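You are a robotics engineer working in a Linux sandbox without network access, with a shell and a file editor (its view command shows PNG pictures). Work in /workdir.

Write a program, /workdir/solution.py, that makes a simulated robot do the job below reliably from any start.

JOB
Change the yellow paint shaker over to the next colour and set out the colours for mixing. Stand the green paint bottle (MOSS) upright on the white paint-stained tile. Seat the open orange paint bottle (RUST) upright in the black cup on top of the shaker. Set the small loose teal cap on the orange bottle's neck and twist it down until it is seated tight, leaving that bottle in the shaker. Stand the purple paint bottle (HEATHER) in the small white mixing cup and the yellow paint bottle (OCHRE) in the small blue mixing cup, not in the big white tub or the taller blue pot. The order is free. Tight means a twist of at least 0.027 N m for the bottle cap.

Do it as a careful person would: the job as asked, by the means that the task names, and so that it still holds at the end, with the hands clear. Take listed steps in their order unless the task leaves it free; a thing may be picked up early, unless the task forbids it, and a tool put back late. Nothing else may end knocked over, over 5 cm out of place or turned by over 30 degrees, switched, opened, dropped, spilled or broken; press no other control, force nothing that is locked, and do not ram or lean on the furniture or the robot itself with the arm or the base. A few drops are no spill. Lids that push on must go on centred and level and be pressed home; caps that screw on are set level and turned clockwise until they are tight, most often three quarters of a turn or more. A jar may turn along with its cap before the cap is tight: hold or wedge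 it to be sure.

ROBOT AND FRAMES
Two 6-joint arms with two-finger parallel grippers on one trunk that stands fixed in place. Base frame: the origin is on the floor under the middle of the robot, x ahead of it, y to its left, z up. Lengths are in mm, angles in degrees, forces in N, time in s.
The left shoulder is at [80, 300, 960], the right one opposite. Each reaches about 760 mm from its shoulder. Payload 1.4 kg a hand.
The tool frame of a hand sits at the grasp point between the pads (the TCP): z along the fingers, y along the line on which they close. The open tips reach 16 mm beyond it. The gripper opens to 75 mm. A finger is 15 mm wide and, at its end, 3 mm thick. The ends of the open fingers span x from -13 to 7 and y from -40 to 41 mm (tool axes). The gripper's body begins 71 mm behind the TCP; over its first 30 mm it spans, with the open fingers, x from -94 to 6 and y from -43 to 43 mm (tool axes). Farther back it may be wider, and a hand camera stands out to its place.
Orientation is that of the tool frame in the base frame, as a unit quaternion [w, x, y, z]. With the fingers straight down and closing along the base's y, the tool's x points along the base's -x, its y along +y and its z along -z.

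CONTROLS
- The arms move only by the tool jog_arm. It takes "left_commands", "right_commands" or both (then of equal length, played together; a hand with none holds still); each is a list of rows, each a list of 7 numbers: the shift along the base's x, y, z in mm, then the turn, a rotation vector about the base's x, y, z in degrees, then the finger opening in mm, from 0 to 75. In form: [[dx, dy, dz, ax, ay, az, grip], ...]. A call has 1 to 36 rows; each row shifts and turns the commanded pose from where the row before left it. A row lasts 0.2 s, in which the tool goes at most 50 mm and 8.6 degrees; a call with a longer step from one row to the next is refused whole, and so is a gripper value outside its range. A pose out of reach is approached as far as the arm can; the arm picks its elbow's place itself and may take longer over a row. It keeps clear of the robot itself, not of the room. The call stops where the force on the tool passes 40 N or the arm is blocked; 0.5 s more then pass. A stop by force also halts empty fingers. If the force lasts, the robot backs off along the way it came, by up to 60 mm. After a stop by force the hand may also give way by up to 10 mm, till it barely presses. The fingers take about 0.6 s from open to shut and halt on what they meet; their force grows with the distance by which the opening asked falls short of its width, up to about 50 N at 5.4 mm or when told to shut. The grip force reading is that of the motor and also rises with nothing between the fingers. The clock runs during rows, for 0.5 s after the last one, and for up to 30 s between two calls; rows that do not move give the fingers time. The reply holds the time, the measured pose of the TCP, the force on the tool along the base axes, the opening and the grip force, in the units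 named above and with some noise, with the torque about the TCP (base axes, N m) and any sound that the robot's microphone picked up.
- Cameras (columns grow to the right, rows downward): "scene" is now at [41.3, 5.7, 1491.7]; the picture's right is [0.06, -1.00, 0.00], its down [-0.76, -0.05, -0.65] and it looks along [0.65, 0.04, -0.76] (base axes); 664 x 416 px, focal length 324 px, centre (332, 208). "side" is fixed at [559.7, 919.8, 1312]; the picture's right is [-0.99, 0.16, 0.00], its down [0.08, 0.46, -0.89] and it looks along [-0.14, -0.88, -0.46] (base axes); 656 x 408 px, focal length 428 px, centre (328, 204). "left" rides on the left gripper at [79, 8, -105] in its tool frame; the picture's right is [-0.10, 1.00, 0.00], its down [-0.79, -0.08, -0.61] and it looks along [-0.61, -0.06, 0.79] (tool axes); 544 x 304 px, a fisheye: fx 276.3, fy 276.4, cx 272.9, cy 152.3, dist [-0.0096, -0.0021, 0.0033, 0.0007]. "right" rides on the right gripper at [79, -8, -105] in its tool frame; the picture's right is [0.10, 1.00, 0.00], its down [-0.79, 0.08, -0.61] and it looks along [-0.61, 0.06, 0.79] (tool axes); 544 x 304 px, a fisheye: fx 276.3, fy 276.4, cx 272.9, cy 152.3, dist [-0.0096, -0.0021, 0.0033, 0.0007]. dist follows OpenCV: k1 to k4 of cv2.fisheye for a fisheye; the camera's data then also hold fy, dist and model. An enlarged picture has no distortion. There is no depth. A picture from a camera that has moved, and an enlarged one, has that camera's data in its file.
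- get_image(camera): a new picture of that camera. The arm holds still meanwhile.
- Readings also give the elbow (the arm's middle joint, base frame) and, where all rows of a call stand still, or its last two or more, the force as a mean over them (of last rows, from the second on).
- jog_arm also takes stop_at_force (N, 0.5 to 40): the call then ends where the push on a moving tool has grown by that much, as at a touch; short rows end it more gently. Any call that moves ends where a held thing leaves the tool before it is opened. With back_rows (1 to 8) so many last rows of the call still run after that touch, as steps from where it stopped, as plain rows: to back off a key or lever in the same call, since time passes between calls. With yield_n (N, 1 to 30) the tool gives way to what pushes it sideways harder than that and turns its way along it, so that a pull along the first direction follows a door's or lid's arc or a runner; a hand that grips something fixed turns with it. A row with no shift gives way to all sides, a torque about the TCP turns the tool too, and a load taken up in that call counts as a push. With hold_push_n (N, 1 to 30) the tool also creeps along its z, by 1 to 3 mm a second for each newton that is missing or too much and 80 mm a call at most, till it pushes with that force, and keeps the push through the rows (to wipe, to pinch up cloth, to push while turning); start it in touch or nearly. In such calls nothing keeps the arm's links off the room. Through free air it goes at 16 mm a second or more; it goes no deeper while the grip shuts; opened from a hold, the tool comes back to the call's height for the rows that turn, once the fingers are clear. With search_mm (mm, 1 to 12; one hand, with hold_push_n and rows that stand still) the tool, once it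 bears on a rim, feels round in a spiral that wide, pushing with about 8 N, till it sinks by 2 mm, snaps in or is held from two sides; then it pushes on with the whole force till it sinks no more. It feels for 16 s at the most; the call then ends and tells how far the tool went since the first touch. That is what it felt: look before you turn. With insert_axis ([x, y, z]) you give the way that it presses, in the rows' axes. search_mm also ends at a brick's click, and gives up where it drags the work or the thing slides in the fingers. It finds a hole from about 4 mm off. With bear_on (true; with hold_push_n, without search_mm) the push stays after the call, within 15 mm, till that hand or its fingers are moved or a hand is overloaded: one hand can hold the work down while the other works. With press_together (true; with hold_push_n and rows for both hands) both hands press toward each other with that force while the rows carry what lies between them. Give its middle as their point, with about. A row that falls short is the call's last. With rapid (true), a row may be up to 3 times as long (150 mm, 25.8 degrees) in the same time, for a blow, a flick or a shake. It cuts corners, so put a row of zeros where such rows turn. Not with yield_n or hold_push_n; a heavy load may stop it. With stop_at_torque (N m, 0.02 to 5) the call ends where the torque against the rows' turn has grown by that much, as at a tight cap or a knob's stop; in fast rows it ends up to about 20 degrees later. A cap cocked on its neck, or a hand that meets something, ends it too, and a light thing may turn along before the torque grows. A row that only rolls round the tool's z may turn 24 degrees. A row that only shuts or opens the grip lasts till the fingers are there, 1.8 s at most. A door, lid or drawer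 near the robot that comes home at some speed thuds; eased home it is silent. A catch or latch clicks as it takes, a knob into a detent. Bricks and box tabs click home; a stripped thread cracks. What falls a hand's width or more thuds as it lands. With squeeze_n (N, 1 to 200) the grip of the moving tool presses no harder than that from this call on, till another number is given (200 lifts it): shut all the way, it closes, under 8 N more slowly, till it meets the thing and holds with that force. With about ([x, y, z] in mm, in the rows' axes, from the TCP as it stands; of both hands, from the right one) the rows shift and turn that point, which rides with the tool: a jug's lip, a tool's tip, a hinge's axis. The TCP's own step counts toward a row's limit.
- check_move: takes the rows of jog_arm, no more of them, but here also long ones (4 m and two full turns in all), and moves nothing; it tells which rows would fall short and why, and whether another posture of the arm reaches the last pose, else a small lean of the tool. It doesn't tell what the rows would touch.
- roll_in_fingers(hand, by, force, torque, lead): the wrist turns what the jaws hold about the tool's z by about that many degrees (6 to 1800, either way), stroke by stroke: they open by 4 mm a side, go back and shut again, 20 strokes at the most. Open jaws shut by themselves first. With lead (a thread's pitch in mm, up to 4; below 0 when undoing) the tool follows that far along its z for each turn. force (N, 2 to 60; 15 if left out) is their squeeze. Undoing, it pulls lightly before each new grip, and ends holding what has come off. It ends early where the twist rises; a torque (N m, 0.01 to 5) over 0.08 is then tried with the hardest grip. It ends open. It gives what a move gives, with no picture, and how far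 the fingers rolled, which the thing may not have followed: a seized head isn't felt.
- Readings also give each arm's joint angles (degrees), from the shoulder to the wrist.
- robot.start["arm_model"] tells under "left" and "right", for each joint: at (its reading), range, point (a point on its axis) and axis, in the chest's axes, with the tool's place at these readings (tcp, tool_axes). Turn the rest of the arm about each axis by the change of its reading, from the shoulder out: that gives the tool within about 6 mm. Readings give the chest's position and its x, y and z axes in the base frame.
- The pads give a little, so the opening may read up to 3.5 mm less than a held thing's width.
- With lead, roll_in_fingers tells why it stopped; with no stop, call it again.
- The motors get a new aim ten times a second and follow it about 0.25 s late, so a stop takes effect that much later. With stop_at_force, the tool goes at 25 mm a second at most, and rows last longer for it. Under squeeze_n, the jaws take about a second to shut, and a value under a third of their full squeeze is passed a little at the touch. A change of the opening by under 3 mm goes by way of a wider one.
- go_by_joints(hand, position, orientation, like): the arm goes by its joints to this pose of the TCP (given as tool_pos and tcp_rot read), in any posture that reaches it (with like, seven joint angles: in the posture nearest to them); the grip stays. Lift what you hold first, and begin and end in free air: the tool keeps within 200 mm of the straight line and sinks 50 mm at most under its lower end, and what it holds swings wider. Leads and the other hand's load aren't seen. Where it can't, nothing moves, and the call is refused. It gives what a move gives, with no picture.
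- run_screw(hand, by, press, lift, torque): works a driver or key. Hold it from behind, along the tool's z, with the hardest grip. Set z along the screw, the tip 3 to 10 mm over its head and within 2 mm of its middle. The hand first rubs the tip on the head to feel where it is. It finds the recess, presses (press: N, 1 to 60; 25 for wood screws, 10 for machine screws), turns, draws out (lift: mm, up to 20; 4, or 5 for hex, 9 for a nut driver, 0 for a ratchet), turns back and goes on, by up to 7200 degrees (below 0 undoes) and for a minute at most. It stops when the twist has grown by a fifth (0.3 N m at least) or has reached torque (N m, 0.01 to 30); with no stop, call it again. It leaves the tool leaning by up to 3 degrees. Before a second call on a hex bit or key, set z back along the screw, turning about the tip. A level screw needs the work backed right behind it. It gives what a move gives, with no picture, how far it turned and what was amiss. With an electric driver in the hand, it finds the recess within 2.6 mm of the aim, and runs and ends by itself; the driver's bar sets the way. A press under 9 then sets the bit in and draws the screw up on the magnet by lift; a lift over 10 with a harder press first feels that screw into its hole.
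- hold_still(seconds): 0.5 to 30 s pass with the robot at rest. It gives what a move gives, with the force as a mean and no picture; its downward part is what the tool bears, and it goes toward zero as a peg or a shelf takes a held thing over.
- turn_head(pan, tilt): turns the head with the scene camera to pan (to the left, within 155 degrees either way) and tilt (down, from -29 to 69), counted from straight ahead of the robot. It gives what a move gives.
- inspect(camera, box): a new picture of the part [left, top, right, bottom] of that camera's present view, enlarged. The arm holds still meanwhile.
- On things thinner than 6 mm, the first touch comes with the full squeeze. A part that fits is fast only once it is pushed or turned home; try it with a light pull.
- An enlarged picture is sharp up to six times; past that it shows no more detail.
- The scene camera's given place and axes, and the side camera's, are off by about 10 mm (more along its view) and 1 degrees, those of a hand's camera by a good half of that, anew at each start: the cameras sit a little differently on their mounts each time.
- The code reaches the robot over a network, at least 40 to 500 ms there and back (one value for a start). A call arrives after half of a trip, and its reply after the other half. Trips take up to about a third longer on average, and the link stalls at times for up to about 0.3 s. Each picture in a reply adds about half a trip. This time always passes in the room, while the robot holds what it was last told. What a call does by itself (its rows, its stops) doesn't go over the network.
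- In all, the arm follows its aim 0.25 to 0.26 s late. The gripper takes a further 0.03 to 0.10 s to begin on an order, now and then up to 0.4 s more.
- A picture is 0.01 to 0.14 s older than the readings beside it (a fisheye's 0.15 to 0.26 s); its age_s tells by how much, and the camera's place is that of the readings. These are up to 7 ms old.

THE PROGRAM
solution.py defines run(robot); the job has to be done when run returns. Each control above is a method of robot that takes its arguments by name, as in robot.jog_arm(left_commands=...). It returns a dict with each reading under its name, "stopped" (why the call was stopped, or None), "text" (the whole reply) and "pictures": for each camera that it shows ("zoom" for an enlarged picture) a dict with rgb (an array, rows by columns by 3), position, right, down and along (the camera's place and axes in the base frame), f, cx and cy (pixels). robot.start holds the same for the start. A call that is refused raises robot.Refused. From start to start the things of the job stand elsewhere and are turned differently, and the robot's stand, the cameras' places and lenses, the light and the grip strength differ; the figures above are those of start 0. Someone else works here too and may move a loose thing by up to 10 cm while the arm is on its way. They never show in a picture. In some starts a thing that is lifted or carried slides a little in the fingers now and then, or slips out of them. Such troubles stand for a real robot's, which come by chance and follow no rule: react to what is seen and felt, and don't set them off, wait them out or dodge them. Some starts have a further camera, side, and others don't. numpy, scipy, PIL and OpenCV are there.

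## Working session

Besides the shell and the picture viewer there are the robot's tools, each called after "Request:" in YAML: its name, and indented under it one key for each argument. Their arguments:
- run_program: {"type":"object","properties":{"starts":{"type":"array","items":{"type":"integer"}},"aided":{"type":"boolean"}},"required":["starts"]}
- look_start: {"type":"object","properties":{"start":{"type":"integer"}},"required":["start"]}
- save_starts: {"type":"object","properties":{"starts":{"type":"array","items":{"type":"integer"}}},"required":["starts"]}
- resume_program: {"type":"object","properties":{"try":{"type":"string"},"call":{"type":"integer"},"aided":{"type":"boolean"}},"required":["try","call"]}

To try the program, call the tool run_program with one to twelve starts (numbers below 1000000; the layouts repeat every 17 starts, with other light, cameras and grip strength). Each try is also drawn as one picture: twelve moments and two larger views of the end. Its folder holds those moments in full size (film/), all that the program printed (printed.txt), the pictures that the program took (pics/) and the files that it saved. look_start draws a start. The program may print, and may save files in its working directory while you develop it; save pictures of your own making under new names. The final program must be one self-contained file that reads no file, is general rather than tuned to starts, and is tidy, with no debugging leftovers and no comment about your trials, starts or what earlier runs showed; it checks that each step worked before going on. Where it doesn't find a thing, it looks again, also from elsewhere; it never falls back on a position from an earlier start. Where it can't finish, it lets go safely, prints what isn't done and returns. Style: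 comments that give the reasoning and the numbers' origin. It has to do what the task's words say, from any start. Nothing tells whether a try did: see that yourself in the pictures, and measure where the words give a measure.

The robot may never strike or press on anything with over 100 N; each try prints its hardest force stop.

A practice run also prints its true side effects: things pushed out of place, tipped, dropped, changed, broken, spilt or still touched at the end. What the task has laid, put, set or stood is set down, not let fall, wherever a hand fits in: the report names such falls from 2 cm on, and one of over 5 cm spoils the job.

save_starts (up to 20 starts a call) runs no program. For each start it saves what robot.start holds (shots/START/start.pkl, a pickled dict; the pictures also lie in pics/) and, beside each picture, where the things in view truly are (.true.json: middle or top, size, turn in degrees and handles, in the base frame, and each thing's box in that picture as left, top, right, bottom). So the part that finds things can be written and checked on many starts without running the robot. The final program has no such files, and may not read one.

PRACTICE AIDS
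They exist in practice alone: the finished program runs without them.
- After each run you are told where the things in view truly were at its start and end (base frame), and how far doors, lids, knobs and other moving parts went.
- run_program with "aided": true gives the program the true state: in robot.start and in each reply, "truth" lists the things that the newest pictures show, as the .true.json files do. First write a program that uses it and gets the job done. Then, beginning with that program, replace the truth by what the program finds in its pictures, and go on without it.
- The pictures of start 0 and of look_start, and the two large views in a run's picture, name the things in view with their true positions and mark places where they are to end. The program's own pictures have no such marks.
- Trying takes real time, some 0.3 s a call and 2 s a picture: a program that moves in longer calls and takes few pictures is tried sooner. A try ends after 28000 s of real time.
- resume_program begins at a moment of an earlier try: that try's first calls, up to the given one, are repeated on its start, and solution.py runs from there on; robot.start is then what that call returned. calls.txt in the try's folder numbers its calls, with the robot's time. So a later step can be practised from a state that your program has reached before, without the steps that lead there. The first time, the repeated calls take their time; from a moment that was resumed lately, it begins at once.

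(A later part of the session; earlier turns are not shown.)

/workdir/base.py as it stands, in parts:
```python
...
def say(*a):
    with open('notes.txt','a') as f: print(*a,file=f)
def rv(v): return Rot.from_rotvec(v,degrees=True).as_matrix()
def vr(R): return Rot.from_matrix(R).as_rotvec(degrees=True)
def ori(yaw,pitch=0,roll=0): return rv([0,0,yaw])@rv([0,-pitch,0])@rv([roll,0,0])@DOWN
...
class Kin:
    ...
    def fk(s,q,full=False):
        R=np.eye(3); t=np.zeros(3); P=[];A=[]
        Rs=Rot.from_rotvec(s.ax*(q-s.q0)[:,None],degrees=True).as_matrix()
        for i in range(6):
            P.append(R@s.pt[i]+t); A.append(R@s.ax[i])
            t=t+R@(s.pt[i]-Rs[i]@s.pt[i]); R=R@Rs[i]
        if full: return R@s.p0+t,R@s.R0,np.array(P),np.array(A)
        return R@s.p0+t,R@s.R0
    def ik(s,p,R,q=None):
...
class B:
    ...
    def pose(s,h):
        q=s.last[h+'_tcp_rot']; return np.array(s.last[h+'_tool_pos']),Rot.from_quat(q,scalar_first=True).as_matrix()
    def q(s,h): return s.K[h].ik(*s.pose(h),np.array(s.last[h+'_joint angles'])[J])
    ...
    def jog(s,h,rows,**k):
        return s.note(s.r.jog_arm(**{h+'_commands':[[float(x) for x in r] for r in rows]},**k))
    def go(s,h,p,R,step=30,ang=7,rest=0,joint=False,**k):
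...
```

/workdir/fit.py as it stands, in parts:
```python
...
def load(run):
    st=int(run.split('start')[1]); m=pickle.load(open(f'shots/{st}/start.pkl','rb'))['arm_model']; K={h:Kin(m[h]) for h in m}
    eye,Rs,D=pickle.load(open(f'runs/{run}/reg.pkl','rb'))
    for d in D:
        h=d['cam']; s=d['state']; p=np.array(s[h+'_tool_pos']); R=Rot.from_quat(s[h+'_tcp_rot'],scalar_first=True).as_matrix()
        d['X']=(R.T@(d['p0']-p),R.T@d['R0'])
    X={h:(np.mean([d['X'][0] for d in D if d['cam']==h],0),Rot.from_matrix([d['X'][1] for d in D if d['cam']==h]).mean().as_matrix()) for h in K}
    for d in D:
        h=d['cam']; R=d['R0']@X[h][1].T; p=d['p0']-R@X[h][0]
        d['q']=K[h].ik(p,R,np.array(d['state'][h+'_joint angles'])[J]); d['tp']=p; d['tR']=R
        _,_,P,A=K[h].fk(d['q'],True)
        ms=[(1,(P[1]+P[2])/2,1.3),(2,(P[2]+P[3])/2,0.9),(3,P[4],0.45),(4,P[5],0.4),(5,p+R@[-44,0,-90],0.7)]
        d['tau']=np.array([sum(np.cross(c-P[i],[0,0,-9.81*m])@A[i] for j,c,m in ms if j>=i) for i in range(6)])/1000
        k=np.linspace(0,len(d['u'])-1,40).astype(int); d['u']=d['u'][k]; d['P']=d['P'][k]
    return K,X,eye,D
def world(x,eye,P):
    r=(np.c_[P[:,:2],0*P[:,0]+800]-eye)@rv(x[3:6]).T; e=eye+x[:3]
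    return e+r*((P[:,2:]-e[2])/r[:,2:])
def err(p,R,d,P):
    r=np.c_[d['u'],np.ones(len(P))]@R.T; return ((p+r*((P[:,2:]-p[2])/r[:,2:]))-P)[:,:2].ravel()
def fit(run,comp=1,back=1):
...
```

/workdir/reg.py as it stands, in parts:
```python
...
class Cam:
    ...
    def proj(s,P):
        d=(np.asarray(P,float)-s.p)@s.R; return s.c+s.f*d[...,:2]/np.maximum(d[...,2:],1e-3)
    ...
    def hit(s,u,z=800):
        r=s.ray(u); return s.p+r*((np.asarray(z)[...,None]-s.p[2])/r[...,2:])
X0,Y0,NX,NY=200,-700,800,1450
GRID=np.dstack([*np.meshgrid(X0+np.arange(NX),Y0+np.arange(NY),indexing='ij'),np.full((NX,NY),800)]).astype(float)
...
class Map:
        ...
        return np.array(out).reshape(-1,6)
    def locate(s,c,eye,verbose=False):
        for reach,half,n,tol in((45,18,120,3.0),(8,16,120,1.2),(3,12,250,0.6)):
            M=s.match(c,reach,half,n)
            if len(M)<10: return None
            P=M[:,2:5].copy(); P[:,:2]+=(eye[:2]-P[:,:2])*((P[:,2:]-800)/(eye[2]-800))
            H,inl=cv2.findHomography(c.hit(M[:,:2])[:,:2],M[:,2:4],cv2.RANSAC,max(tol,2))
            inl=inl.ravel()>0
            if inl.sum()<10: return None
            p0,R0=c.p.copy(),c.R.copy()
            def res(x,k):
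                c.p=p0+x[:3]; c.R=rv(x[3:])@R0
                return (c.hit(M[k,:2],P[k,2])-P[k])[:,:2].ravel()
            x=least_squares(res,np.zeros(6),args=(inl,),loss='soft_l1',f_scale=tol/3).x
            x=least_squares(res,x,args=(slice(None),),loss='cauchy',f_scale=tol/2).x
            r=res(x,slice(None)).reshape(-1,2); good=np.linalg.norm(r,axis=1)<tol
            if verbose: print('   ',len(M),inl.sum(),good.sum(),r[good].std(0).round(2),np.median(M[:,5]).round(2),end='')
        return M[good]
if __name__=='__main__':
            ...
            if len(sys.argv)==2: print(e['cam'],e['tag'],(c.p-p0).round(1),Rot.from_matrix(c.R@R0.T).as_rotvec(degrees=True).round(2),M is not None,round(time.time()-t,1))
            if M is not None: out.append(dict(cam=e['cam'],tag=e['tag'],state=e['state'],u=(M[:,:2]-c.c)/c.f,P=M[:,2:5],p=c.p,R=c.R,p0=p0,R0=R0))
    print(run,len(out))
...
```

```bash
cd /workdir; cat > fit2.py <<'E'
# free-pose bundle: is the lens as told?
from fit import *
def bundle(run):
    K,X,eye,D=load(run); _,Rs,D0=pickle.load(open(f'runs/{run}/reg.pkl','rb'))
    for d,d0 in zip(D,D0): d['u']=d0['u']; d['P']=d0['P']
    D=[d for d in D if d['tag']=='pose' and len(d['u'])>100][::2]
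    def w(x,P):
        r=(np.c_[P[:,:2],0*P[:,0]+800]-eye)@Rs; u=r[:,:2]/r[:,2:]; u=u*(1+x[2]+x[3]*(u*u).sum(1)[:,None])
        r=np.c_[u,np.ones(len(u))]@Rs.T@rv([x[0],x[1],0]).T; z=800+(P[:,2:]-800)/2*x[8]
        return eye+r*((z-eye[2])/r[:,2:])
    def res(x):
        out=[]
        for d in D:
            P=w(x,d['P']); k=4 if d['cam']=='left' else 6; u=d['u']; dd={'u':u*(1+x[k]+x[k+1]*(u*u).sum(1)[:,None])}
            r=least_squares(lambda y:err(d['p']+y[:3],rv(y[3:])@d['R'],dd,P),np.zeros(6),method='lm'); out.append(r.fun)
        return np.concatenate(out)
    x0=np.r_[np.zeros(8),2]
    print(res(x0).reshape(-1,2).std(0))
    r=least_squares(res,x0,x_scale=[1,1,.01,.01,.01,.01,.01,.01,1],diff_step=None,max_nfev=6,jac=lambda x:np.array([(res(x+e*1e-3)-res(x-e*1e-3))/2e-3 for e in np.eye(9)]).T)
    print(run,list(r.x.round(4).tolist()),r.fun.reshape(-1,2).std(0))
for run in sys.argv[1:]: bundle(run)
E
python3 fit2.py 004_start0 004_start4 004_start15; python3 -c "
from fit import *
D=fit('004_start0')
for d in D[:22]+D[33:45]: print(d['cam'],d['tag'],d['q'].round(),d['E'],d['Eq'])
" | tr -s ' '
```

```text
[0.13 0.24]
004_start0 [-0.4249, 0.1052, -0.0031, -0.0015, 0.0001, -0.0001, -0.0002, 0.0002, 1.9791] [0.09 0.22]
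[0.12 0.24]
004_start4 [-0.1526, 0.2953, -0.0026, -0.0017, -0.0001, -0.0001, -0.0013, 0.0001, 1.926] [0.09 0.22]
[0.17 0.26]
004_start15 [0.6427, 0.5872, -0.004, -0.0043, -0.0003, 0.0002, -0.0013, -0.0005, 1.8817] [0.1  0.22]
004_start0 1 1 scene [ 1.58 -0.54 -10.92 -0.46 0.55 0.32]
 off [-1.29 -1.27 1.72 2.13 -1.1 3.16] he [-0.05 0.61 3.64 0.26 0. -0.22] comp [-0. 0.08 -0.23 0.91 1.49 -0.01] back [-0.14 -0.06 -0.04 -0.04 -0.04 0. ]
 off [ 1.43 -3.05 1.85 -1.1 0.9 2.79] he [0.67 0.85 0.98 0.16 0.14 0.14] comp [ 0. 0.16 -0.07 0.54 2.05 -0. ] back [-0.17 -0.05 -0.02 -0.03 -0.07 -0.01]
 rms [1.16 1. 0.92 0.22 0.23 0.14 0.23] max [4.18 2.78 3.27 0.77 0.6 0.52 0.37]
left pose [ 37. 44. 30. 79. 88. -18.] [-1.61 0.27 -1.04 -0.14 -0.39 0.1 ] [ 0.15 -2.72 5.43 -3.1 0.22 0.16]
left pose [ 17. 5. 93. 53. 69. -41.] [-1.41 -0.45 -1.71 -0.3 -0.31 -0.32] [ 0. -0.59 1.18 -0.9 -0.33 -0.2 ]
left pose [ 52. 49. 28. 64. 119. 31.] [-1.08 0.37 0.09 -0.04 -0.24 0.41] [ 0.18 -0.89 1.76 -0.85 0.51 0.4 ]
left pose [ 16. 3. 97. 47. 104. 22.] [ 0.21 -0.31 -0.08 -0.05 0.05 0.09] [ 0.03 0.11 -0.12 0.08 0.01 0.14]
left pose [-0. 33. 56. 62. 98. 23.] [-0.41 0.27 0.8 -0.1 0.02 -0.06] [-0.08 -0.04 -0.13 0.18 -0.16 -0.07]
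left pose [-20. 12. 81. 54. 79. -14.] [-0.19 1.5 0.53 -0.16 -0.03 -0.06] [-0.31 0.15 -0.31 0.24 -0.34 -0.23]
left pose [ 17. 11. 104. 12. 85. -2.] [-1.71 0.68 -0.4 -0.02 -0.39 0.16] [ 0.06 -0.59 1.05 -0.84 0.23 0.06]
left pose [ 1. 31. 62. 67. 87. -5.] [-0.27 0.64 0.62 -0.15 0.1 -0.12] [-0.15 0.08 -0.29 0.32 -0.24 -0.2 ]
left pose [39. 21. 77. 40. 83. -9.] [-1.54 0.3 -1.77 -0.13 -0.42 0.1 ] [ 0.18 -0.78 1.69 -1.34 0.31 0.1 ]
left pose [-13. 10. 85. 61. 106. 28.] [ 0.97 0.99 -0.38 -0.13 0.16 0.06] [-0.16 0.43 -0.48 0.21 -0.13 -0.05]
left pose [19. 26. 66. 71. 90. 19.] [0.66 0.46 0.17 0.05 0.13 0.03] [-0.09 0.29 -0.49 0.33 -0.01 -0.05]
left pose [47. 43. 40. 73. 99. 6.] [-1.65 -0.41 -1.14 0.04 -0.21 0.11] [ 0.25 -0.79 1.72 -1. 0.32 0.26]
left pose [31. 39. 49. 78. 89. 8.] [-0.6 -0.26 -0.31 0.06 -0.04 -0.11] [ 0.09 -0.16 0.34 -0.18 0.06 -0.03]
left pose [26. 37. 47. 78. 94. 35.] [ 0.22 -0.26 0.24 -0.06 0.08 -0.05] [-0.02 0.23 -0.44 0.26 -0.1 -0.04]
left pose [30. 26. 65. 66. 98. 35.] [ 0.46 0.24 -0.21 -0.02 0.1 0.08] [-0.08 0.15 -0.19 0.11 -0.07 0.02]
left pose [ 17. 40. 53. 54. 120. 31.] [-1.35 -0.72 -0.3 0.05 -0.19 0.18] [ 0.18 -0.49 0.96 -0.49 0.28 0.29]
left pose [18. 29. 58. 70. 92. 1.] [-0.23 0.28 0.22 -0.01 -0.1 0.11] [-0.01 -0.2 0.27 -0.17 0.05 0.08]
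left pose [ 40. 40. 56. 46. 48. -35.] [-1.35 2.26 -1.54 -0.37 -0.36 -0.08] [-0.13 -1.38 2.87 -1.89 -0.17 -0.18]
left pose [39. 48. 25. 80. 92. 2.] [-1.42 -0.16 -0.86 -0.1 -0.34 -0. ] [ 0.17 -2.84 5.74 -3.22 0.2 0.09]
left pose [ 3. 15. 82. 59. 106. 39.] [ 0.67 -0.59 -0.58 -0.07 0.05 -0.1 ] [ 0.04 0.18 -0.12 -0.02 -0.09 -0.02]
left pose [21. 17. 78. 57. 88. 9.] [ 0.12 0.41 -0.23 -0.02 -0.06 0.08] [-0.06 -0.08 0.18 -0.16 0.01 0.02]
left pose [28. 28. 59. 72. 98. 13.] [-0.05 -0.42 -0.53 0.05 0.03 0.02] [ 0.07 0.07 0.01 -0.02 0.05 0.07]
left step0 [-4. 26. 84. 50. 88. -4.] [-0.05 0.59 0.3 -0.08 0.05 -0.06] [-0.12 0.04 -0.14 0.15 -0.13 -0.14]
left step0 [-4. 26. 84. 50. 88. -5.] [-0.36 0.22 0.32 -0.07 0.06 -0.04] [-0.06 -0.03 -0.05 0.14 -0.1 -0.08]
left step0 [-4. 25. 86. 50. 88. -4.] [-0.02 0.68 0.13 -0.12 -0.01 -0.07] [-0.15 0. -0.03 0.03 -0.19 -0.16]
left step0 [-4. 24. 87. 49. 88. -4.] [-0.2 0.27 0.07 -0.06 0.01 -0.04] [-0.07 -0.02 0.01 0.03 -0.09 -0.08]
left step0 [-4. 23. 89. 49. 88. -4.] [-0.29 0.31 0.28 -0.05 0.05 -0.03] [-0.07 -0.02 -0.05 0.13 -0.07 -0.08]
left step0 [-4. 23. 88. 49. 88. -4.] [-0.04 0.2 -0.31 -0.07 0.11 -0.02] [-0.06 0.11 -0.11 0.11 -0.08 -0.05]
left step0 [-4. 24. 87. 49. 88. -5.] [-0.02 0.2 0.78 -0.08 0.03 -0.06] [-0.06 0.01 -0.2 0.22 -0.12 -0.09]
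left step1 [-5. 24. 87. 49. 88. -5.] [ 0.11 0.25 0.38 -0.02 0.08 -0.02] [-0.04 0.09 -0.23 0.22 -0.03 -0.05]
left step1 [-5. 24. 87. 49. 88. -5.] [-0.09 0.25 0.27 -0.05 0.04 0.04] [-0.06 0.02 -0.09 0.12 -0.05 -0. ]
left step1 [-5. 24. 86. 49. 88. -5.] [ 0.17 -0.14 0.04 0.04 0.02 -0.04] [ 0.04 0.05 -0.08 0.05 0.04 -0.02]
left step1 [-5. 24. 86. 49. 88. -5.] [ 0.03 0.86 0. -0.01 0.02 0.02] [-0.12 0.04 -0.06 0.04 -0.05 -0.09]
left step1 [-4. 24. 86. 49. 88. -4.] [ 0.12 0.64 -0.08 -0.01 -0.05 0.01] [-0.1 -0. 0.03 -0.07 -0.04 -0.08]
```

```bash
cd /workdir; cat > t1.py <<'E'
from reg import *
np.set_printoptions(suppress=True,linewidth=200,precision=2)
for run in('004_start0','004_start4','004_start15'):
    L=pickle.load(open(f'runs/{run}/log.pkl','rb'))
    T=[e['pic'] for e in L if e['tag'] in('tile4',)]
    print([(p['f'],p['cx'],p['cy']) for p in T], T[0]['rgb'].shape, L[0]['pic']['f'],L[0]['pic']['cx'],L[0]['pic']['cy'])
    C=[Cam(p) for p in T]; sift=cv2.SIFT_create(contrastThreshold=0.01); F=[sift.detectAndCompute(cv2.cvtColor(c.rgb,cv2.COLOR_RGB2GRAY),None) for c in C]
    for i,j in((0,1),(1,2),(2,3),(4,5),(5,6),(0,4),(1,5),(2,6)):
        m=cv2.BFMatcher().knnMatch(F[i][1],F[j][1],k=2); m=[a for a,b in m if a.distance<0.6*b.distance]
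        a=np.array([F[i][0][k.queryIdx].pt for k in m]); b=np.array([F[j][0][k.trainIdx].pt for k in m])
        d=C[j].proj(C[i].hit(a))-b; d=d[np.abs(d).max(1)<6]; print(i,j,len(d),np.median(d,0),end=' | ')
    print()
E
python3 t1.py
```

```text
[(1295.5, 1208.0, 392.0), (1295.5, 628.0, 392.0), (1295.5, 48.0, 392.0), (1295.5, -532.0, 392.0), (1295.5, 1208.0, 12.0), (1295.5, 628.0, 12.0), (1295.5, 48.0, 12.0), (1295.5, -532.0, 12.0)] (416, 664, 3) 323.9 332.0 208.0
0 1 61 [-0.04  0.03] | 1 2 90 [-0.01  0.02] | 2 3 58 [ 0.12 -0.02] | 4 5 76 [-0.06  0.01] | 5 6 63 [0.09 0.  ] | 0 4 3 [-0.02 -0.03] | 1 5 21 [-0.04  0.01] | 2 6 19 [-0.11 -0.03] | 
[(1130.2, 1208.0, 392.0), (1130.2, 628.0, 392.0), (1130.2, 48.0, 392.0), (1130.2, -532.0, 392.0), (1130.2, 1208.0, 12.0), (1130.2, 628.0, 12.0), (1130.2, 48.0, 12.0), (1130.2, -532.0, 12.0)] (416, 664, 3) 282.5 332.0 208.0
0 1 93 [-0.   -0.01] | 1 2 154 [0.01 0.01] | 2 3 12 [0.1  0.07] | 4 5 71 [ 0.11 -0.01] | 5 6 90 [ 0.02 -0.01] | 0 4 5 [ 0.17 -0.03] | 1 5 26 [0.01 0.06] | 2 6 49 [-0.09 -0.02] | 
[(1114.6, 1208.0, 392.0), (1114.6, 628.0, 392.0), (1114.6, 48.0, 392.0), (1114.6, -532.0, 392.0), (1114.6, 1208.0, 12.0), (1114.6, 628.0, 12.0), (1114.6, 48.0, 12.0), (1114.6, -532.0, 12.0)] (416, 664, 3) 278.6 332.0 208.0
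0 1 49 [-0.02  0.03] | 1 2 105 [ 0. -0.] | 2 3 13 [0.12 0.02] | 4 5 43 [-0.12  0.03] | 5 6 58 [-0.    0.02] | 0 4 24 [-0.02 -0.01] | 1 5 38 [-0.02 -0.03] | 2 6 31 [-0.17 -0.05] | 
```

```bash
cd /workdir; cat > t2.py <<'E'
from fit import *
import reg
run=sys.argv[1]
K,X,eye,D=load(run); _,Rs,D0=pickle.load(open(f'runs/{run}/reg.pkl','rb'))
L=pickle.load(open(f'runs/{run}/log.pkl','rb'))
mp=reg.Map([reg.Cam(e['pic']) for e in L if e['tag']=='tile4'])
im=mp.rgb[...,::-1].copy()//2
x=np.array([0,0,0,-.46,.5,0])
acc=np.zeros((40,73,3))
for d,d0 in zip(D,D0):
    if d['tag']!='pose' or len(d0['u'])<100: continue
    P=world(x,eye,d0['P'])
    r=least_squares(lambda y:err(d['p']+y[:3],rv(y[3:])@d['R'],d0,P),np.zeros(6),method='lm').fun.reshape(-1,2)
    for p,e in zip(d0['P'],r): acc[int((p[0]-200)//20),int((p[1]+700)//20)]+=[*e,1]
for i,j in zip(*np.nonzero(acc[...,2]>3)):
    e=acc[i,j,:2]/acc[i,j,2]*80; cv2.line(im,(j*20+10,i*20+10),(int(j*20+10+e[1]),int(i*20+10+e[0])),(0,255,0),1); cv2.circle(im,(j*20+10,i*20+10),1,(255,255,255))
cv2.imwrite('v/a.png',im[100:,150:1400])
E
python3 t2.py 004_start0
```

```text
(no output)
```

View /workdir/v/a.png

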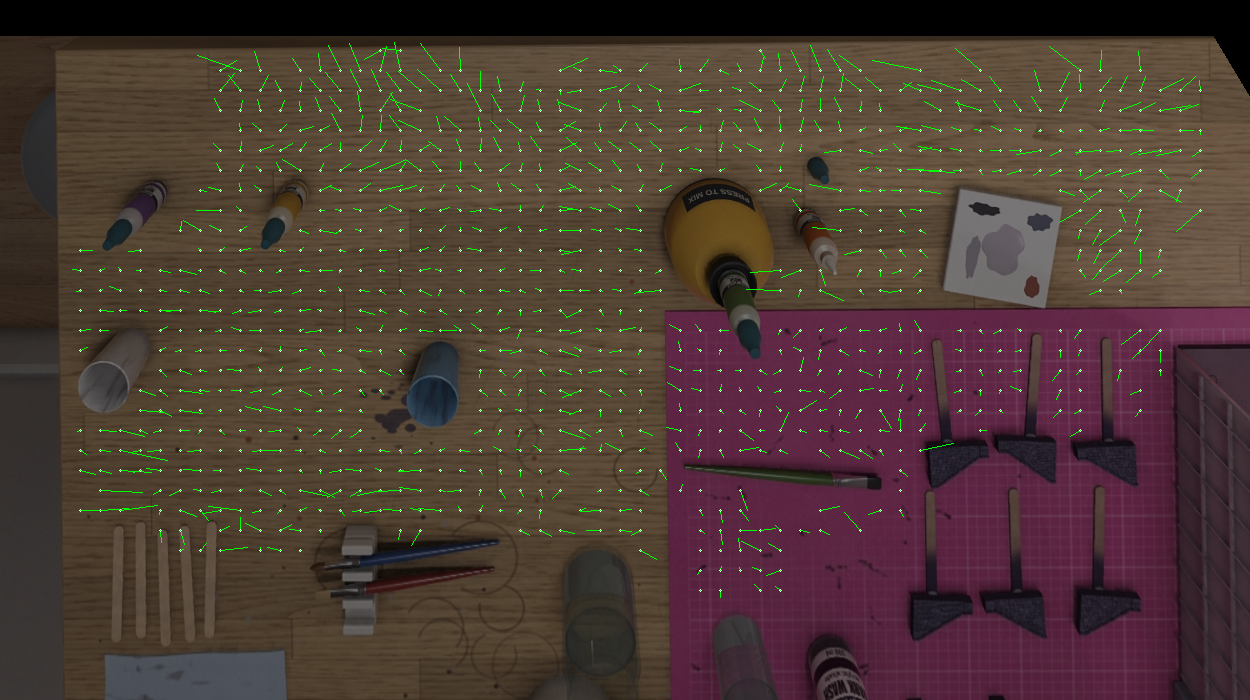

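```bash
cd /workdir; python3 - <<'E'
import re
s=open('reg.py').read()
old=s[s.index("            da=0.5*"):s.index("    def locate")]
new='''            w=r[a-1:a+2,b-1:b+2].astype(float)
            gr=np.array([w[2,1]-w[0,1],w[1,2]-w[1,0]])/2; x=(w[0,2]+w[2,0]-w[0,0]-w[2,2])/4
            H=np.array([[2*w[1,1]-w[0,1]-w[2,1],x],[x,2*w[1,1]-w[1,0]-w[1,2]]])
            if np.linalg.det(H)<1e-5: continue
            da,db=np.linalg.solve(H,gr); Lw=np.linalg.cholesky(H/(1.03-r[a,b])).T
            out.append([*c.proj(GRID[i,j]),X0+i+a+da-reach,Y0+j+b+db-reach,800+2*s.mat[i+a-reach,j+b-reach],r[a,b],*Lw.ravel()])
        return np.array(out).reshape(-1,10)
'''
s=s.replace(old,new).replace("P=M[:,2:5],","P=M[:,2:5],W=M[:,6:].reshape(-1,2,2),").replace("(3,12,250,0.6)","(3,12,250,1.0)").replace("return M[good]","return M[good] if good.sum()>40 and good.mean()>0.7 else None")
open('reg.py','w').write(s)
s=open('fit.py').read()
s=s.replace("-P)[:,:2].ravel()","-P)[:,:2]; return np.einsum('nij,nj->ni',d['W'],e).ravel()").replace("@R.T; return ((p","@R.T; e=((p").replace("d['P']=d['P'][k]","d['P']=d['P'][k]; d['W']=d['W'][k]")
open('fit.py','w').write(s)
E
python3 reg.py 004_start0 004_start4 004_start15
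cat > fit2.py <<'E'
from fit import *
def bundle(run):
    K,X,eye,D=load(run); _,Rs,D0=pickle.load(open(f'runs/{run}/reg.pkl','rb'))
    for d,d0 in zip(D,D0): d['u']=d0['u']; d['P']=d0['P']; d['W']=d0['W']
    D=[d for d in D if d['tag']=='pose' and len(d['u'])>100][::2]
    def w(x,P):
        r=(np.c_[P[:,:2],0*P[:,0]+800]-eye)@Rs; u=r[:,:2]/r[:,2:]; u=u*(1+x[2]+x[3]*(u*u).sum(1)[:,None])+x[8:10]
        r=np.c_[u,np.ones(len(u))]@Rs.T@rv([x[0],x[1],0]).T; z=P[:,2:]
        return eye+r*((z-eye[2])/r[:,2:])
    def res(x):
        out=[]
        for d in D:
            P=w(x,d['P']); k=4 if d['cam']=='left' else 6; u=d['u']; dd={'u':u+x[k:k+2],'W':d['W']}
            r=least_squares(lambda y:err(d['p']+y[:3],rv(y[3:])@d['R'],dd,P),np.zeros(6),method='lm'); out.append(r.fun)
        return np.concatenate(out)
    for idx in([0,1],[0,1,2],[0,1,3],[0,1,2,3],[0,1,4,5,6,7],[0,1,8,9]):
        Bm=np.eye(10)[idx]
        r=least_squares(lambda x:res(x@Bm),np.zeros(len(idx)),max_nfev=4,jac=lambda x:np.array([(res(x@Bm+e*1e-3)-res(x@Bm-e*1e-3))/2e-3 for e in Bm]).T,x_scale='jac')
        print(run,idx,list(r.x.round(4).tolist()),r.fun.std().round(4),np.median(np.abs(r.fun)).round(4))
for run in sys.argv[1:]: bundle(run)
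E
python3 fit2.py 004_start0 004_start15; python3 fit.py 004_start0 004_start4 004_start15 | grep -A3 ' 1 1 '
```

```text
004_start0 85
004_start4 80
004_start15 76
004_start0 [0, 1] [-0.2012, 0.0335] 0.1534 0.0912
004_start0 [0, 1, 2] [-0.1911, 0.0384, -0.0026] 0.1516 0.0905
004_start0 [0, 1, 3] [-0.1983, 0.0259, 0.0016] 0.1526 0.091
004_start0 [0, 1, 2, 3] [-0.1895, 0.0315, -0.0025, 0.0014] 0.1509 0.0904
004_start0 [0, 1, 4, 5, 6, 7] [-0.1927, 0.0341, 0.0004, -0.0015, -0.0002, 0.0002] 0.1517 0.0897
004_start0 [0, 1, 8, 9] [-0.1592, 0.0266, 0.0021, -0.0001] 0.1445 0.0861
004_start15 [0, 1] [0.1875, 0.1535] 0.2438 0.1408
004_start15 [0, 1, 2] [0.1808, 0.1457, 0.0032] 0.2412 0.1406
004_start15 [0, 1, 3] [0.1875, 0.1487, 0.0019] 0.2431 0.14
004_start15 [0, 1, 2, 3] [0.1805, 0.1407, 0.0033, 0.002] 0.2403 0.14
004_start15 [0, 1, 4, 5, 6, 7] [0.1757, 0.1397, 0.0006, 0.0023, -0.0004, -0.0016] 0.2393 0.1386
004_start15 [0, 1, 8, 9] [0.1444, 0.1158, -0.0018, 0.0017] 0.2272 0.1326
004_start0 1 1 scene [  2.38  -0.29 -12.12  -0.45   0.5    0.34]
  off [-1.36 -1.09  0.79  2.3  -1.08  3.21] he [-0.24 -0.58  4.3   0.17  0.05 -0.18] comp [-0.    0.08 -0.11  0.84  1.38 -0.01] back [-0.13 -0.06 -0.02 -0.01 -0.05 -0.03]
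  off [ 1.48 -2.44  1.25 -1.09  0.81  2.99] he [0.96 2.39 0.49 0.51 0.06 0.1 ] comp [-0.    0.14 -0.04  0.55  1.58 -0.  ] back [-0.16 -0.05 -0.01 -0.03 -0.12  0.03]
  rms [0.95 1.09 0.88 0.19 0.2  0.15 0.19] max [3.82 3.4  2.54 0.63 0.53 0.57 0.29]
--
004_start4 1 1 scene [-5.13  0.71 17.88 -0.19  0.97  0.37]
  off [-0.68  0.49  2.41  3.34 -0.34  2.43] he [ 3.54  2.31 -2.51  0.46 -0.23 -0.22] comp [-0.    0.01 -0.49  1.01  0.25  0.01] back [-0.19 -0.04 -0.01 -0.   -0.07 -0.05]
  off [ 1.2  -1.61  1.2   1.64  1.83 -2.11] he [ 6.41 -1.3   0.16 -0.35 -0.58 -0.1 ] comp [ 0.    0.09 -0.03  0.42  1.64 -0.  ] back [-0.14 -0.03 -0.02 -0.03 -0.06  0.  ]
  rms [0.69 1.22 0.9  0.25 0.17 0.11 0.27] max [2.22 3.02 2.52 0.71 0.5  0.36 0.48]
--
004_start15 1 1 scene [-16.52  -4.26  13.06   0.88   1.47   0.94]
  off [-0.56 -0.6   0.97  1.81  1.67  0.55] he [ 5.45 -2.81 -2.5   0.11  0.32  0.07] comp [ 0.    0.07 -0.19  0.63  1.21  0.02] back [-0.15 -0.04 -0.   -0.   -0.03 -0.05]
  off [ 1.01 -1.84  1.74 -1.59 -1.18 -1.61] he [-3.33  3.4   3.66  0.23 -0.24 -0.21] comp [-0.    0.12 -0.21  0.75  2.24 -0.06] back [-0.18 -0.05 -0.01 -0.04  0.    0.03]
  rms [0.98 1.29 1.12 0.24 0.22 0.11 0.27] max [3.79 2.95 3.05 0.62 0.64 0.32 0.44]
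```

```bash
cd /workdir; python3 - <<'E'
s=open('fit2.py').read()
i=s.index("        r=least_squares(lambda x:res(x@Bm)"); j=s.index("for run in sys")
s=s[:i]+'''        x=np.zeros(len(idx))
        for it in range(2):
            r=res(x@Bm); Jm=np.array([(res(x@Bm+e*1e-3)-r)/1e-3 for e in Bm]).T; ww=1/np.sqrt(1+(r/0.3)**2); x-=np.linalg.lstsq(Jm*ww[:,None],r*ww)[0]
        r=res(x@Bm)
        print(run,idx,list(x.round(4).tolist()),r.std().round(4),np.median(np.abs(r)).round(4))
'''+s[j:]
open('fit2.py','w').write(s)
E
python3 fit2.py 004_start0 004_start15
```

```text
004_start0 [0, 1] [-0.5423, 0.0936] 0.1197 0.0701
004_start0 [0, 1, 2] [-0.5356, 0.099, -0.0008] 0.1197 0.0704
004_start0 [0, 1, 3] [-0.5409, 0.0884, 0.0003] 0.1197 0.0704
004_start0 [0, 1, 2, 3] [-0.5355, 0.0985, -0.0008, 0.0] 0.1197 0.0704
004_start0 [0, 1, 4, 5, 6, 7] [-0.5443, 0.1302, -0.0007, -0.0007, -0.0007, -0.001] 0.1188 0.0688
004_start0 [0, 1, 8, 9] [-0.5799, 0.1258, -0.0008, -0.0004] 0.1195 0.0703
004_start15 [0, 1] [0.8298, 0.67] 0.1189 0.0722
004_start15 [0, 1, 2] [0.8307, 0.6712, -0.0002] 0.1189 0.0723
004_start15 [0, 1, 3] [0.8257, 0.6843, -0.0012] 0.1188 0.0722
004_start15 [0, 1, 2, 3] [0.8279, 0.6922, -0.0006, -0.0015] 0.1188 0.072
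004_start15 [0, 1, 4, 5, 6, 7] [0.8391, 0.6983, -0.0005, -0.0012, -0.0003, -0.0002] 0.1181 0.0713
004_start15 [0, 1, 8, 9] [0.7925, 0.6755, -0.0008, 0.0] 0.1188 0.072
```

```bash
cd /workdir; cat > fit3.py <<'E'
from fit import *
import os
def gn(f,x,n=3,h=1e-3):
    for it in range(n):
        r=f(x); Jm=np.array([(f(x+e*h)-r)/h for e in np.eye(len(x))]).T; x=x-np.linalg.lstsq(Jm,r)[0]
    return x
def poses(run):
    if os.path.exists(f'runs/{run}/poses.pkl'): return pickle.load(open(f'runs/{run}/poses.pkl','rb'))
    K,X,eye,D=load(run); _,Rs,D0=pickle.load(open(f'runs/{run}/reg.pkl','rb'))
    for d,d0 in zip(D,D0): d['u']=d0['u']; d['P']=d0['P']; d['W']=d0['W']
    D=[d for d in D if len(d['u'])>100]
    def res(x):
        out=[]
        for d in D:
            P=world(np.r_[0,0,0,x,0],eye,d['P'])
            r=least_squares(lambda y:err(d['p']+y[:3],rv(y[3:])@d['R'],d,P),np.zeros(6),method='lm'); out.append(r.fun)
            d['cp']=d['p']+r.x[:3]; d['cR']=rv(r.x[3:])@d['R']; d['sd']=np.sqrt(np.diag(np.linalg.inv(r.jac.T@r.jac)))*0.12
        return np.concatenate(out)
    x=gn(res,np.zeros(2)); res(x); print(x)
    pickle.dump((K,X,eye,D),open(f'runs/{run}/poses.pkl','wb')); return K,X,eye,D
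def fit(run,sigs,show=False):
    K,X,eye,D=poses(run); N=sum(len(s) for s in sigs.values()); sg=np.concatenate(list(sigs.values())); sig=np.r_[10,10,0.02,1,sg,sg]
    def split(a):
        o={};i=0
        for k,s in sigs.items(): o[k]=a[i:i+len(s)]; i+=len(s)
        return o
    def e1(x,d):
        h=d['cam']; a=split(x[4:4+N] if h=='left' else x[4+N:])
        p,R,P,A=K[h].fk(d['q']+a['off']+a.get('comp',0)*d['tau']+a.get('back',0)*np.tanh(d['state'][h+'_lag']/0.1)+a.get('gain',0)*(d['q']-[0,30,70,55,90,0])/100,True)
        if 'len' in a: p=p+sum(a['len'][i]*(P[i+2]-P[i+1])/np.linalg.norm(P[i+2]-P[i+1]) for i in range(3))
        if 'base' in a: Q=rv(a['base'][3:]); p=P[0]+a['base'][:3]+Q@(p-P[0]); R=Q@R
        cp,cR=p+R@(X[h][0]+a['he'][:3]),R@rv(a['he'][3:])@X[h][1]
        o=np.array([eye[0],eye[1],800]); Q=rv([0,0,x[3]]); wp=o+[x[0],x[1],0]+(1+x[2])*Q@(d['cp']-o); wR=Q@d['cR']
        return np.r_[wp-cp,vr(wR@cR.T)]
    f=lambda y:np.r_[np.concatenate([e1(y*sig,d)/np.hypot([.4,.4,.4,.1,.1,.1],3*d['sd']) for d in D]),y]
    y=gn(f,np.zeros(len(sig))); x=y*sig; E=np.array([e1(x,d) for d in D])
    print(run,list(sigs),'rms',np.sqrt((E**2).mean(0)),'w',x[:4]*[1,1,100,1])
    if show:
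        for a in(x[4:4+N],x[4+N:]): print('   ',' '.join(f'{k} {v}' for k,v in split(a).items()))
    return D,E
if __name__=='__main__':
  S=dict(off=[2]*6,he=[4]*3+[.5]*3,back=[.3]*6,comp=[.01,.2,.2,1,1,1],gain=[2]*6,len=[3]*3,base=[3]*3+[1]*3)
  for run in sys.argv[1:]:
    for ks in('off he','off he back comp','off he back gain','off he back base','off he back len','off he back comp gain len base'):
        fit(run,{k:S[k] for k in ks.split()},len(ks)>25)
E
python3 fit3.py 004_start0 004_start4 004_start15 | tr -s ' '
```

```text
[-0.56 0.09]
004_start0 ['off', 'he'] rms [1.08 1.07 0.45 0.21 0.13 0.15] w [-0.37 0.1 -1.71 0.48]
004_start0 ['off', 'he', 'back', 'comp'] rms [0.8 0.7 0.39 0.18 0.11 0.09] w [ 0.33 0.55 -1.94 0.44]
004_start0 ['off', 'he', 'back', 'gain'] rms [0.84 0.67 0.43 0.17 0.12 0.09] w [ 0.7 0.45 -2.2 0.38]
004_start0 ['off', 'he', 'back', 'base'] rms [0.24 0.43 0.29 0.07 0.09 0.07] w [-1.74 1.88 -1.62 0.31]
004_start0 ['off', 'he', 'back', 'len'] rms [0.55 0.44 0.36 0.2 0.11 0.08] w [-0.54 1.77 -2.81 0.46]
004_start0 ['off', 'he', 'back', 'comp', 'gain', 'len', 'base'] rms [0.19 0.41 0.18 0.04 0.03 0.07] w [-1.61 1.84 -2.13 0.3 ]
 off [-1.09 0.05 -0.18 2.31 -1.24 3.23] he [-1.22 -0.88 0.06 0.08 0.16 -0.18] back [-0.14 -0.04 -0.01 -0.01 -0.04 -0.03] comp [ 0. 0.02 0.02 0.41 0.78 -0. ] gain [-0.07 0.48 0.18 0.18 0.07 -0.02] len [-1.31 -1.02 -0.42] base [ 0.81 1.92 -4.36 -0.04 -0.51 0.27]
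 off [ 1.2 0.25 0.24 -1.34 0.72 2.94] he [ 0.76 2.85 -3.09 0.51 0.08 0.09] back [-0.16 -0.04 -0.02 -0.03 -0.09 -0.02] comp [-0. 0.05 0. 0.27 1.03 0. ] gain [-0.05 -0.1 -0.03 0.03 0.17 0.09] len [-1.09 -1.04 -0. ] base [-0.66 -2.09 -0.55 0.13 -0.93 0.3 ]
[-0.22 0.27]
004_start4 ['off', 'he'] rms [0.67 0.85 0.57 0.29 0.13 0.15] w [-9.44 0.9 1.78 0.51]
004_start4 ['off', 'he', 'back', 'comp'] rms [0.45 0.52 0.54 0.26 0.13 0.07] w [-8.88 1.02 1.59 0.49]
004_start4 ['off', 'he', 'back', 'gain'] rms [0.58 0.54 0.53 0.26 0.13 0.07] w [-9.19 0.83 1.62 0.47]
004_start4 ['off', 'he', 'back', 'base'] rms [0.37 0.44 0.39 0.06 0.09 0.08] w [-10.35 1.28 1.7 0.46]
004_start4 ['off', 'he', 'back', 'len'] rms [0.51 0.49 0.51 0.28 0.13 0.08] w [-8.82 1.36 1.41 0.57]
004_start4 ['off', 'he', 'back', 'comp', 'gain', 'len', 'base'] rms [0.32 0.41 0.32 0.03 0.03 0.06] w [-10.76 1.28 1.14 0.51]
 off [-0.67 1.19 -0.33 3.66 -0.38 2.5 ] he [ 2.21 1.43 -2.21 0.29 -0.11 -0.2 ] back [-0.16 -0.04 -0.01 -0.01 -0.04 -0.03] comp [-0. 0.02 -0.09 0.75 0.18 0. ] gain [ 0.2 0.72 0.74 0.8 -0.68 0.04] len [-2.24 -2.43 -0.86] base [ 1.31 -1.06 -3.19 -0.09 -0.94 0.17]
 off [ 1. 0.23 0.36 1.21 1.8 -2.18] he [ 5.05 -1.21 -2.85 -0.42 -0.25 -0.11] back [-0.14 -0.04 -0.01 -0.02 -0.06 -0.03] comp [-0. 0.08 0. 0.43 0.73 -0. ] gain [ 0.04 0.01 0.56 0.58 -0.17 0.08] len [-1.8 -1.55 0.45] base [-0.34 0.94 -0.61 0.21 -1.23 0.25]
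[0.84 0.67]
004_start15 ['off', 'he'] rms [0.61 0.86 0.56 0.31 0.14 0.16] w [-21.01 -4.93 1.29 1.03]
004_start15 ['off', 'he', 'back', 'comp'] rms [0.37 0.35 0.52 0.29 0.12 0.06] w [-19.95 -4.5 1.06 1.03]
004_start15 ['off', 'he', 'back', 'gain'] rms [0.5 0.32 0.54 0.29 0.12 0.06] w [-20.84 -4.65 1.06 0.95]
004_start15 ['off', 'he', 'back', 'base'] rms [0.19 0.26 0.34 0.07 0.09 0.06] w [-21.06 -3.69 0.94 0.88]
004_start15 ['off', 'he', 'back', 'len'] rms [0.48 0.33 0.49 0.31 0.14 0.08] w [-19.48 -4.58 1.09 1.11]
004_start15 ['off', 'he', 'back', 'comp', 'gain', 'len', 'base'] rms [0.15 0.23 0.16 0.03 0.03 0.04] w [-21.52 -3.75 0.94 0.87]
 off [-0.52 0.56 -0.78 1.84 1.48 0.52] he [ 4.86 -4.07 -3.11 -0.06 0.35 0.11] back [-0.16 -0.04 0. -0.01 -0.03 -0.03] comp [ 0. 0.05 0.02 0.51 0.7 -0. ] gain [ 0.04 0.32 0.47 0.54 -0.28 0.02] len [-0.76 -0.27 0.25] base [ 1.96 0.49 -2.99 -0.03 -1.04 0.13]
 off [ 0.57 0.56 -0.08 -1.8 -1.36 -1.57] he [-3.81 3.55 0.27 0.25 0.23 -0.21] back [-0.17 -0.03 0. -0.01 -0.08 -0.04] comp [-0. 0.07 -0.03 0.4 0.39 -0. ] gain [ 0.07 0.07 0.35 0.28 -0.22 -0.02] len [-0.54 0.04 -0.1 ] base [-0.03 -0.15 -0.43 -0.09 -1.35 0.14]
```

```bash
cd /workdir; cat base.py > solution.py; cat >> solution.py <<'E'
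def run(robot):
    np.set_printoptions(suppress=True,linewidth=200,precision=2)
    b=B(robot); h='left'; K=b.K[h]
    p,R=b.pose(h)
    if p[2]<950: b.go(h,[p[0]-20,p[1],960],R)
    b.go(h,[520,330,960],ori(0,25),joint=True,rest=3)
    qc=K.ik(*b.cmd[h],b.q(h))
    def send(j,steps):
        rows=[]
        for d in steps:
            a=K.fk(qc); qc[j]+=d; c=K.fk(qc); rows.append([*(c[0]-a[0]),*vr(c[1]@a[1].T),75])
        b.jog(h,rows)
    for j in range(6):
        p0,_,P,A=K.fk(b.q(h),True); lev=np.cross(A[j],p0-P[j])*np.pi/180; q0=b.q(h)[j]
        pos=lambda: q0+(b.pose(h)[0]-p0)@lev/(lev@lev)
        say('joint',j,'mm/deg',np.linalg.norm(lev).round(1))
        for sg in(1,-1):
            out=[]
            for steps in([.5]*4,[0],[0]*3,[.1]*10,[0],[.6],[0]):
                send(j,sg*np.array(steps)); out.append(qc[j]-pos())
            o2=[]
            for i in range(10): send(j,[sg*.08,0]); o2.append(qc[j]-pos())
            send(j,[sg*.3]*3+[0]*2); o3=[]
            for k in(.2,.2,.3,.3,.45,.45,.6,.6):
                a=pos(); send(j,[sg*(k+.05),-sg*k,0]); o3.append(pos()-a)
            say('  lag',np.array(out),'steps',np.array(o2),'kick moves',np.array(o3))
E
```

```text
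(no output)
```

Request:
run_program:
  starts: [0,4]

```text
start 0: the program ran to its end; ended at 357 s after 313 calls; force stops 0; side effects: none; picture: runs/005_start0/film.png
truly, at the start (base frame, mm): paint bottle middle [520.0, 150.0, 900.0], turned -90.0 degrees; palette tile middle [538.0, 426.0, 803.0], turned -11.0 degrees; paint bottle middle [512.0, 240.0, 834.0], turned -106.0 degrees; paint shaker cup top [520.0, 150.0, 866.0], turned -90.0 degrees; paint bottle middle [480.0, -400.0, 834.0], turned -90.0 degrees; mixing cup middle [633.0, -426.0, 821.0], turned 66.0 degrees; paint bottle middle [480.0, -260.0, 834.0], turned -90.0 degrees; mixing cup middle [648.0, -121.0, 821.0], turned 20.0 degrees; bottle cap middle [480.0, -260.0, 863.0], turned -90.0 degrees; bottle cap middle [460.0, 250.0, 811.0], turned -90.0 degrees; bottle cap middle [520.0, 150.0, 929.0], turned -90.0 degrees; shaker cup middle [520.0, 150.0, 865.0], slid to -0.0 (shut 0.0, open 4.0); paint shaker middle [520.0, 150.0, 828.0], turned -90.0 degrees; bottle cap middle [480.0, -400.0, 863.0], turned -90.0 degrees
truly, at the end (base frame, mm): paint bottle middle [520.0, 150.0, 900.0], turned -90.0 degrees; palette tile middle [538.0, 426.0, 803.0], turned -11.0 degrees; paint bottle middle [512.0, 240.0, 834.0], turned -106.0 degrees; paint shaker cup top [520.0, 150.0, 866.0], turned -90.0 degrees; paint bottle middle [480.0, -400.0, 834.0], turned -90.0 degrees; mixing cup middle [633.0, -426.0, 821.0], turned 66.0 degrees; paint bottle middle [480.0, -260.0, 834.0], turned -90.0 degrees; mixing cup middle [648.0, -121.0, 821.0], turned 20.0 degrees; bottle cap middle [460.0, 250.0, 811.0], turned -90.0 degrees; bottle cap middle [520.0, 150.0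, 929.0], turned -90.0 degrees; shaker cup middle [520.0, 150.0, 865.0], slid to -0.0 (shut 0.0, open 4.0); paint shaker middle [520.0, 150.0, 828.0], turned -90.0 degrees; left-hand brick wing wall middle [695.0, 376.0, 806.0], turned -87.0 degrees; bottle cap middle [480.0, -260.0, 863.0], turned -90.0 degrees; right-hand brick wing wall middle [690.0, 445.0, 806.0], turned -93.0 degrees; flat paintbrush middle [755.0, 210.0, 806.0], turned 86.0 degrees
truly, parts that move: shaker cup slides from 0 (shut) to 4 (open) mm: -0 at the start, -0 to -0 on the way, -0 at the end

start 4: the program ran to its end; ended at 394 s after 313 calls; force stops 0; side effects: none; picture: runs/005_start4/film.png
truly, at the start (base frame, mm): paint bottle middle [520.0, 200.0, 900.0], turned -90.0 degrees; palette tile middle [506.0, 527.0, 803.0], turned -151.0 degrees; paint bottle middle [552.0, 292.0, 834.0], turned 168.0 degrees; paint shaker cup top [520.0, 200.0, 866.0], turned -90.0 degrees; paint bottle middle [480.0, -350.0, 834.0], turned -90.0 degrees; mixing cup middle [596.0, -343.0, 821.0], turned -58.0 degrees; paint bottle middle [480.0, -210.0, 834.0], turned -90.0 degrees; mixing cup middle [471.0, -88.0, 821.0], turned 97.0 degrees; bottle cap middle [480.0, -350.0, 863.0], turned -90.0 degrees; bottle cap middle [480.0, -210.0, 863.0], turned -90.0 degrees; bottle cap middle [460.0, 300.0, 811.0], turned -90.0 degrees; bottle cap middle [520.0, 200.0, 929.0], turned -90.0 degrees; shaker cup middle [520.0, 200.0, 865.0], slid to -0.0 (shut 0.0, open 4.0); paint shaker middle [520.0, 200.0, 828.0], turned -90.0 degrees
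truly, at the end (base frame, mm): paint bottle middle [520.0, 200.0, 900.0], turned -90.0 degrees; palette tile middle [506.0, 527.0, 803.0], turned -151.0 degrees; paint bottle middle [552.0, 292.0, 834.0], turned 168.0 degrees; paint shaker cup top [520.0, 200.0, 866.0], turned -90.0 degrees; paint bottle middle [480.0, -350.0, 834.0], turned -90.0 degrees; mixing cup middle [596.0, -343.0, 821.0], turned -58.0 degrees; paint bottle middle [480.0, -210.0, 834.0], turned -90.0 degrees; mixing cup middle [471.0, -88.0, 821.0], turned 97.0 degrees; bottle cap middle [480.0, -350.0, 863.0], turned -90.0 degrees; bottle cap middle [480.0, -210.0, 863.0], turned -90.0 degrees; bottle cap middle [520.0, 200.0, 929.0], turned -90.0 degrees; bottle cap middle [460.0, 300.0, 811.0], turned -90.0 degrees; shaker cup middle [520.0, 200.0, 865.0], slid to -0.0 (shut 0.0, open 4.0); paint shaker middle [520.0, 200.0, 828.0], turned -90.0 degrees; left-hand brick wing wall middle [695.0, 426.0, 806.0], turned -87.0 degrees; flat paintbrush middle [755.0, 260.0, 806.0], turned 86.0 degrees
truly, parts that move: shaker cup slides from 0 (shut) to 4 (open) mm: -0 at the start, -0 to -0 on the way, -0 at the end
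```

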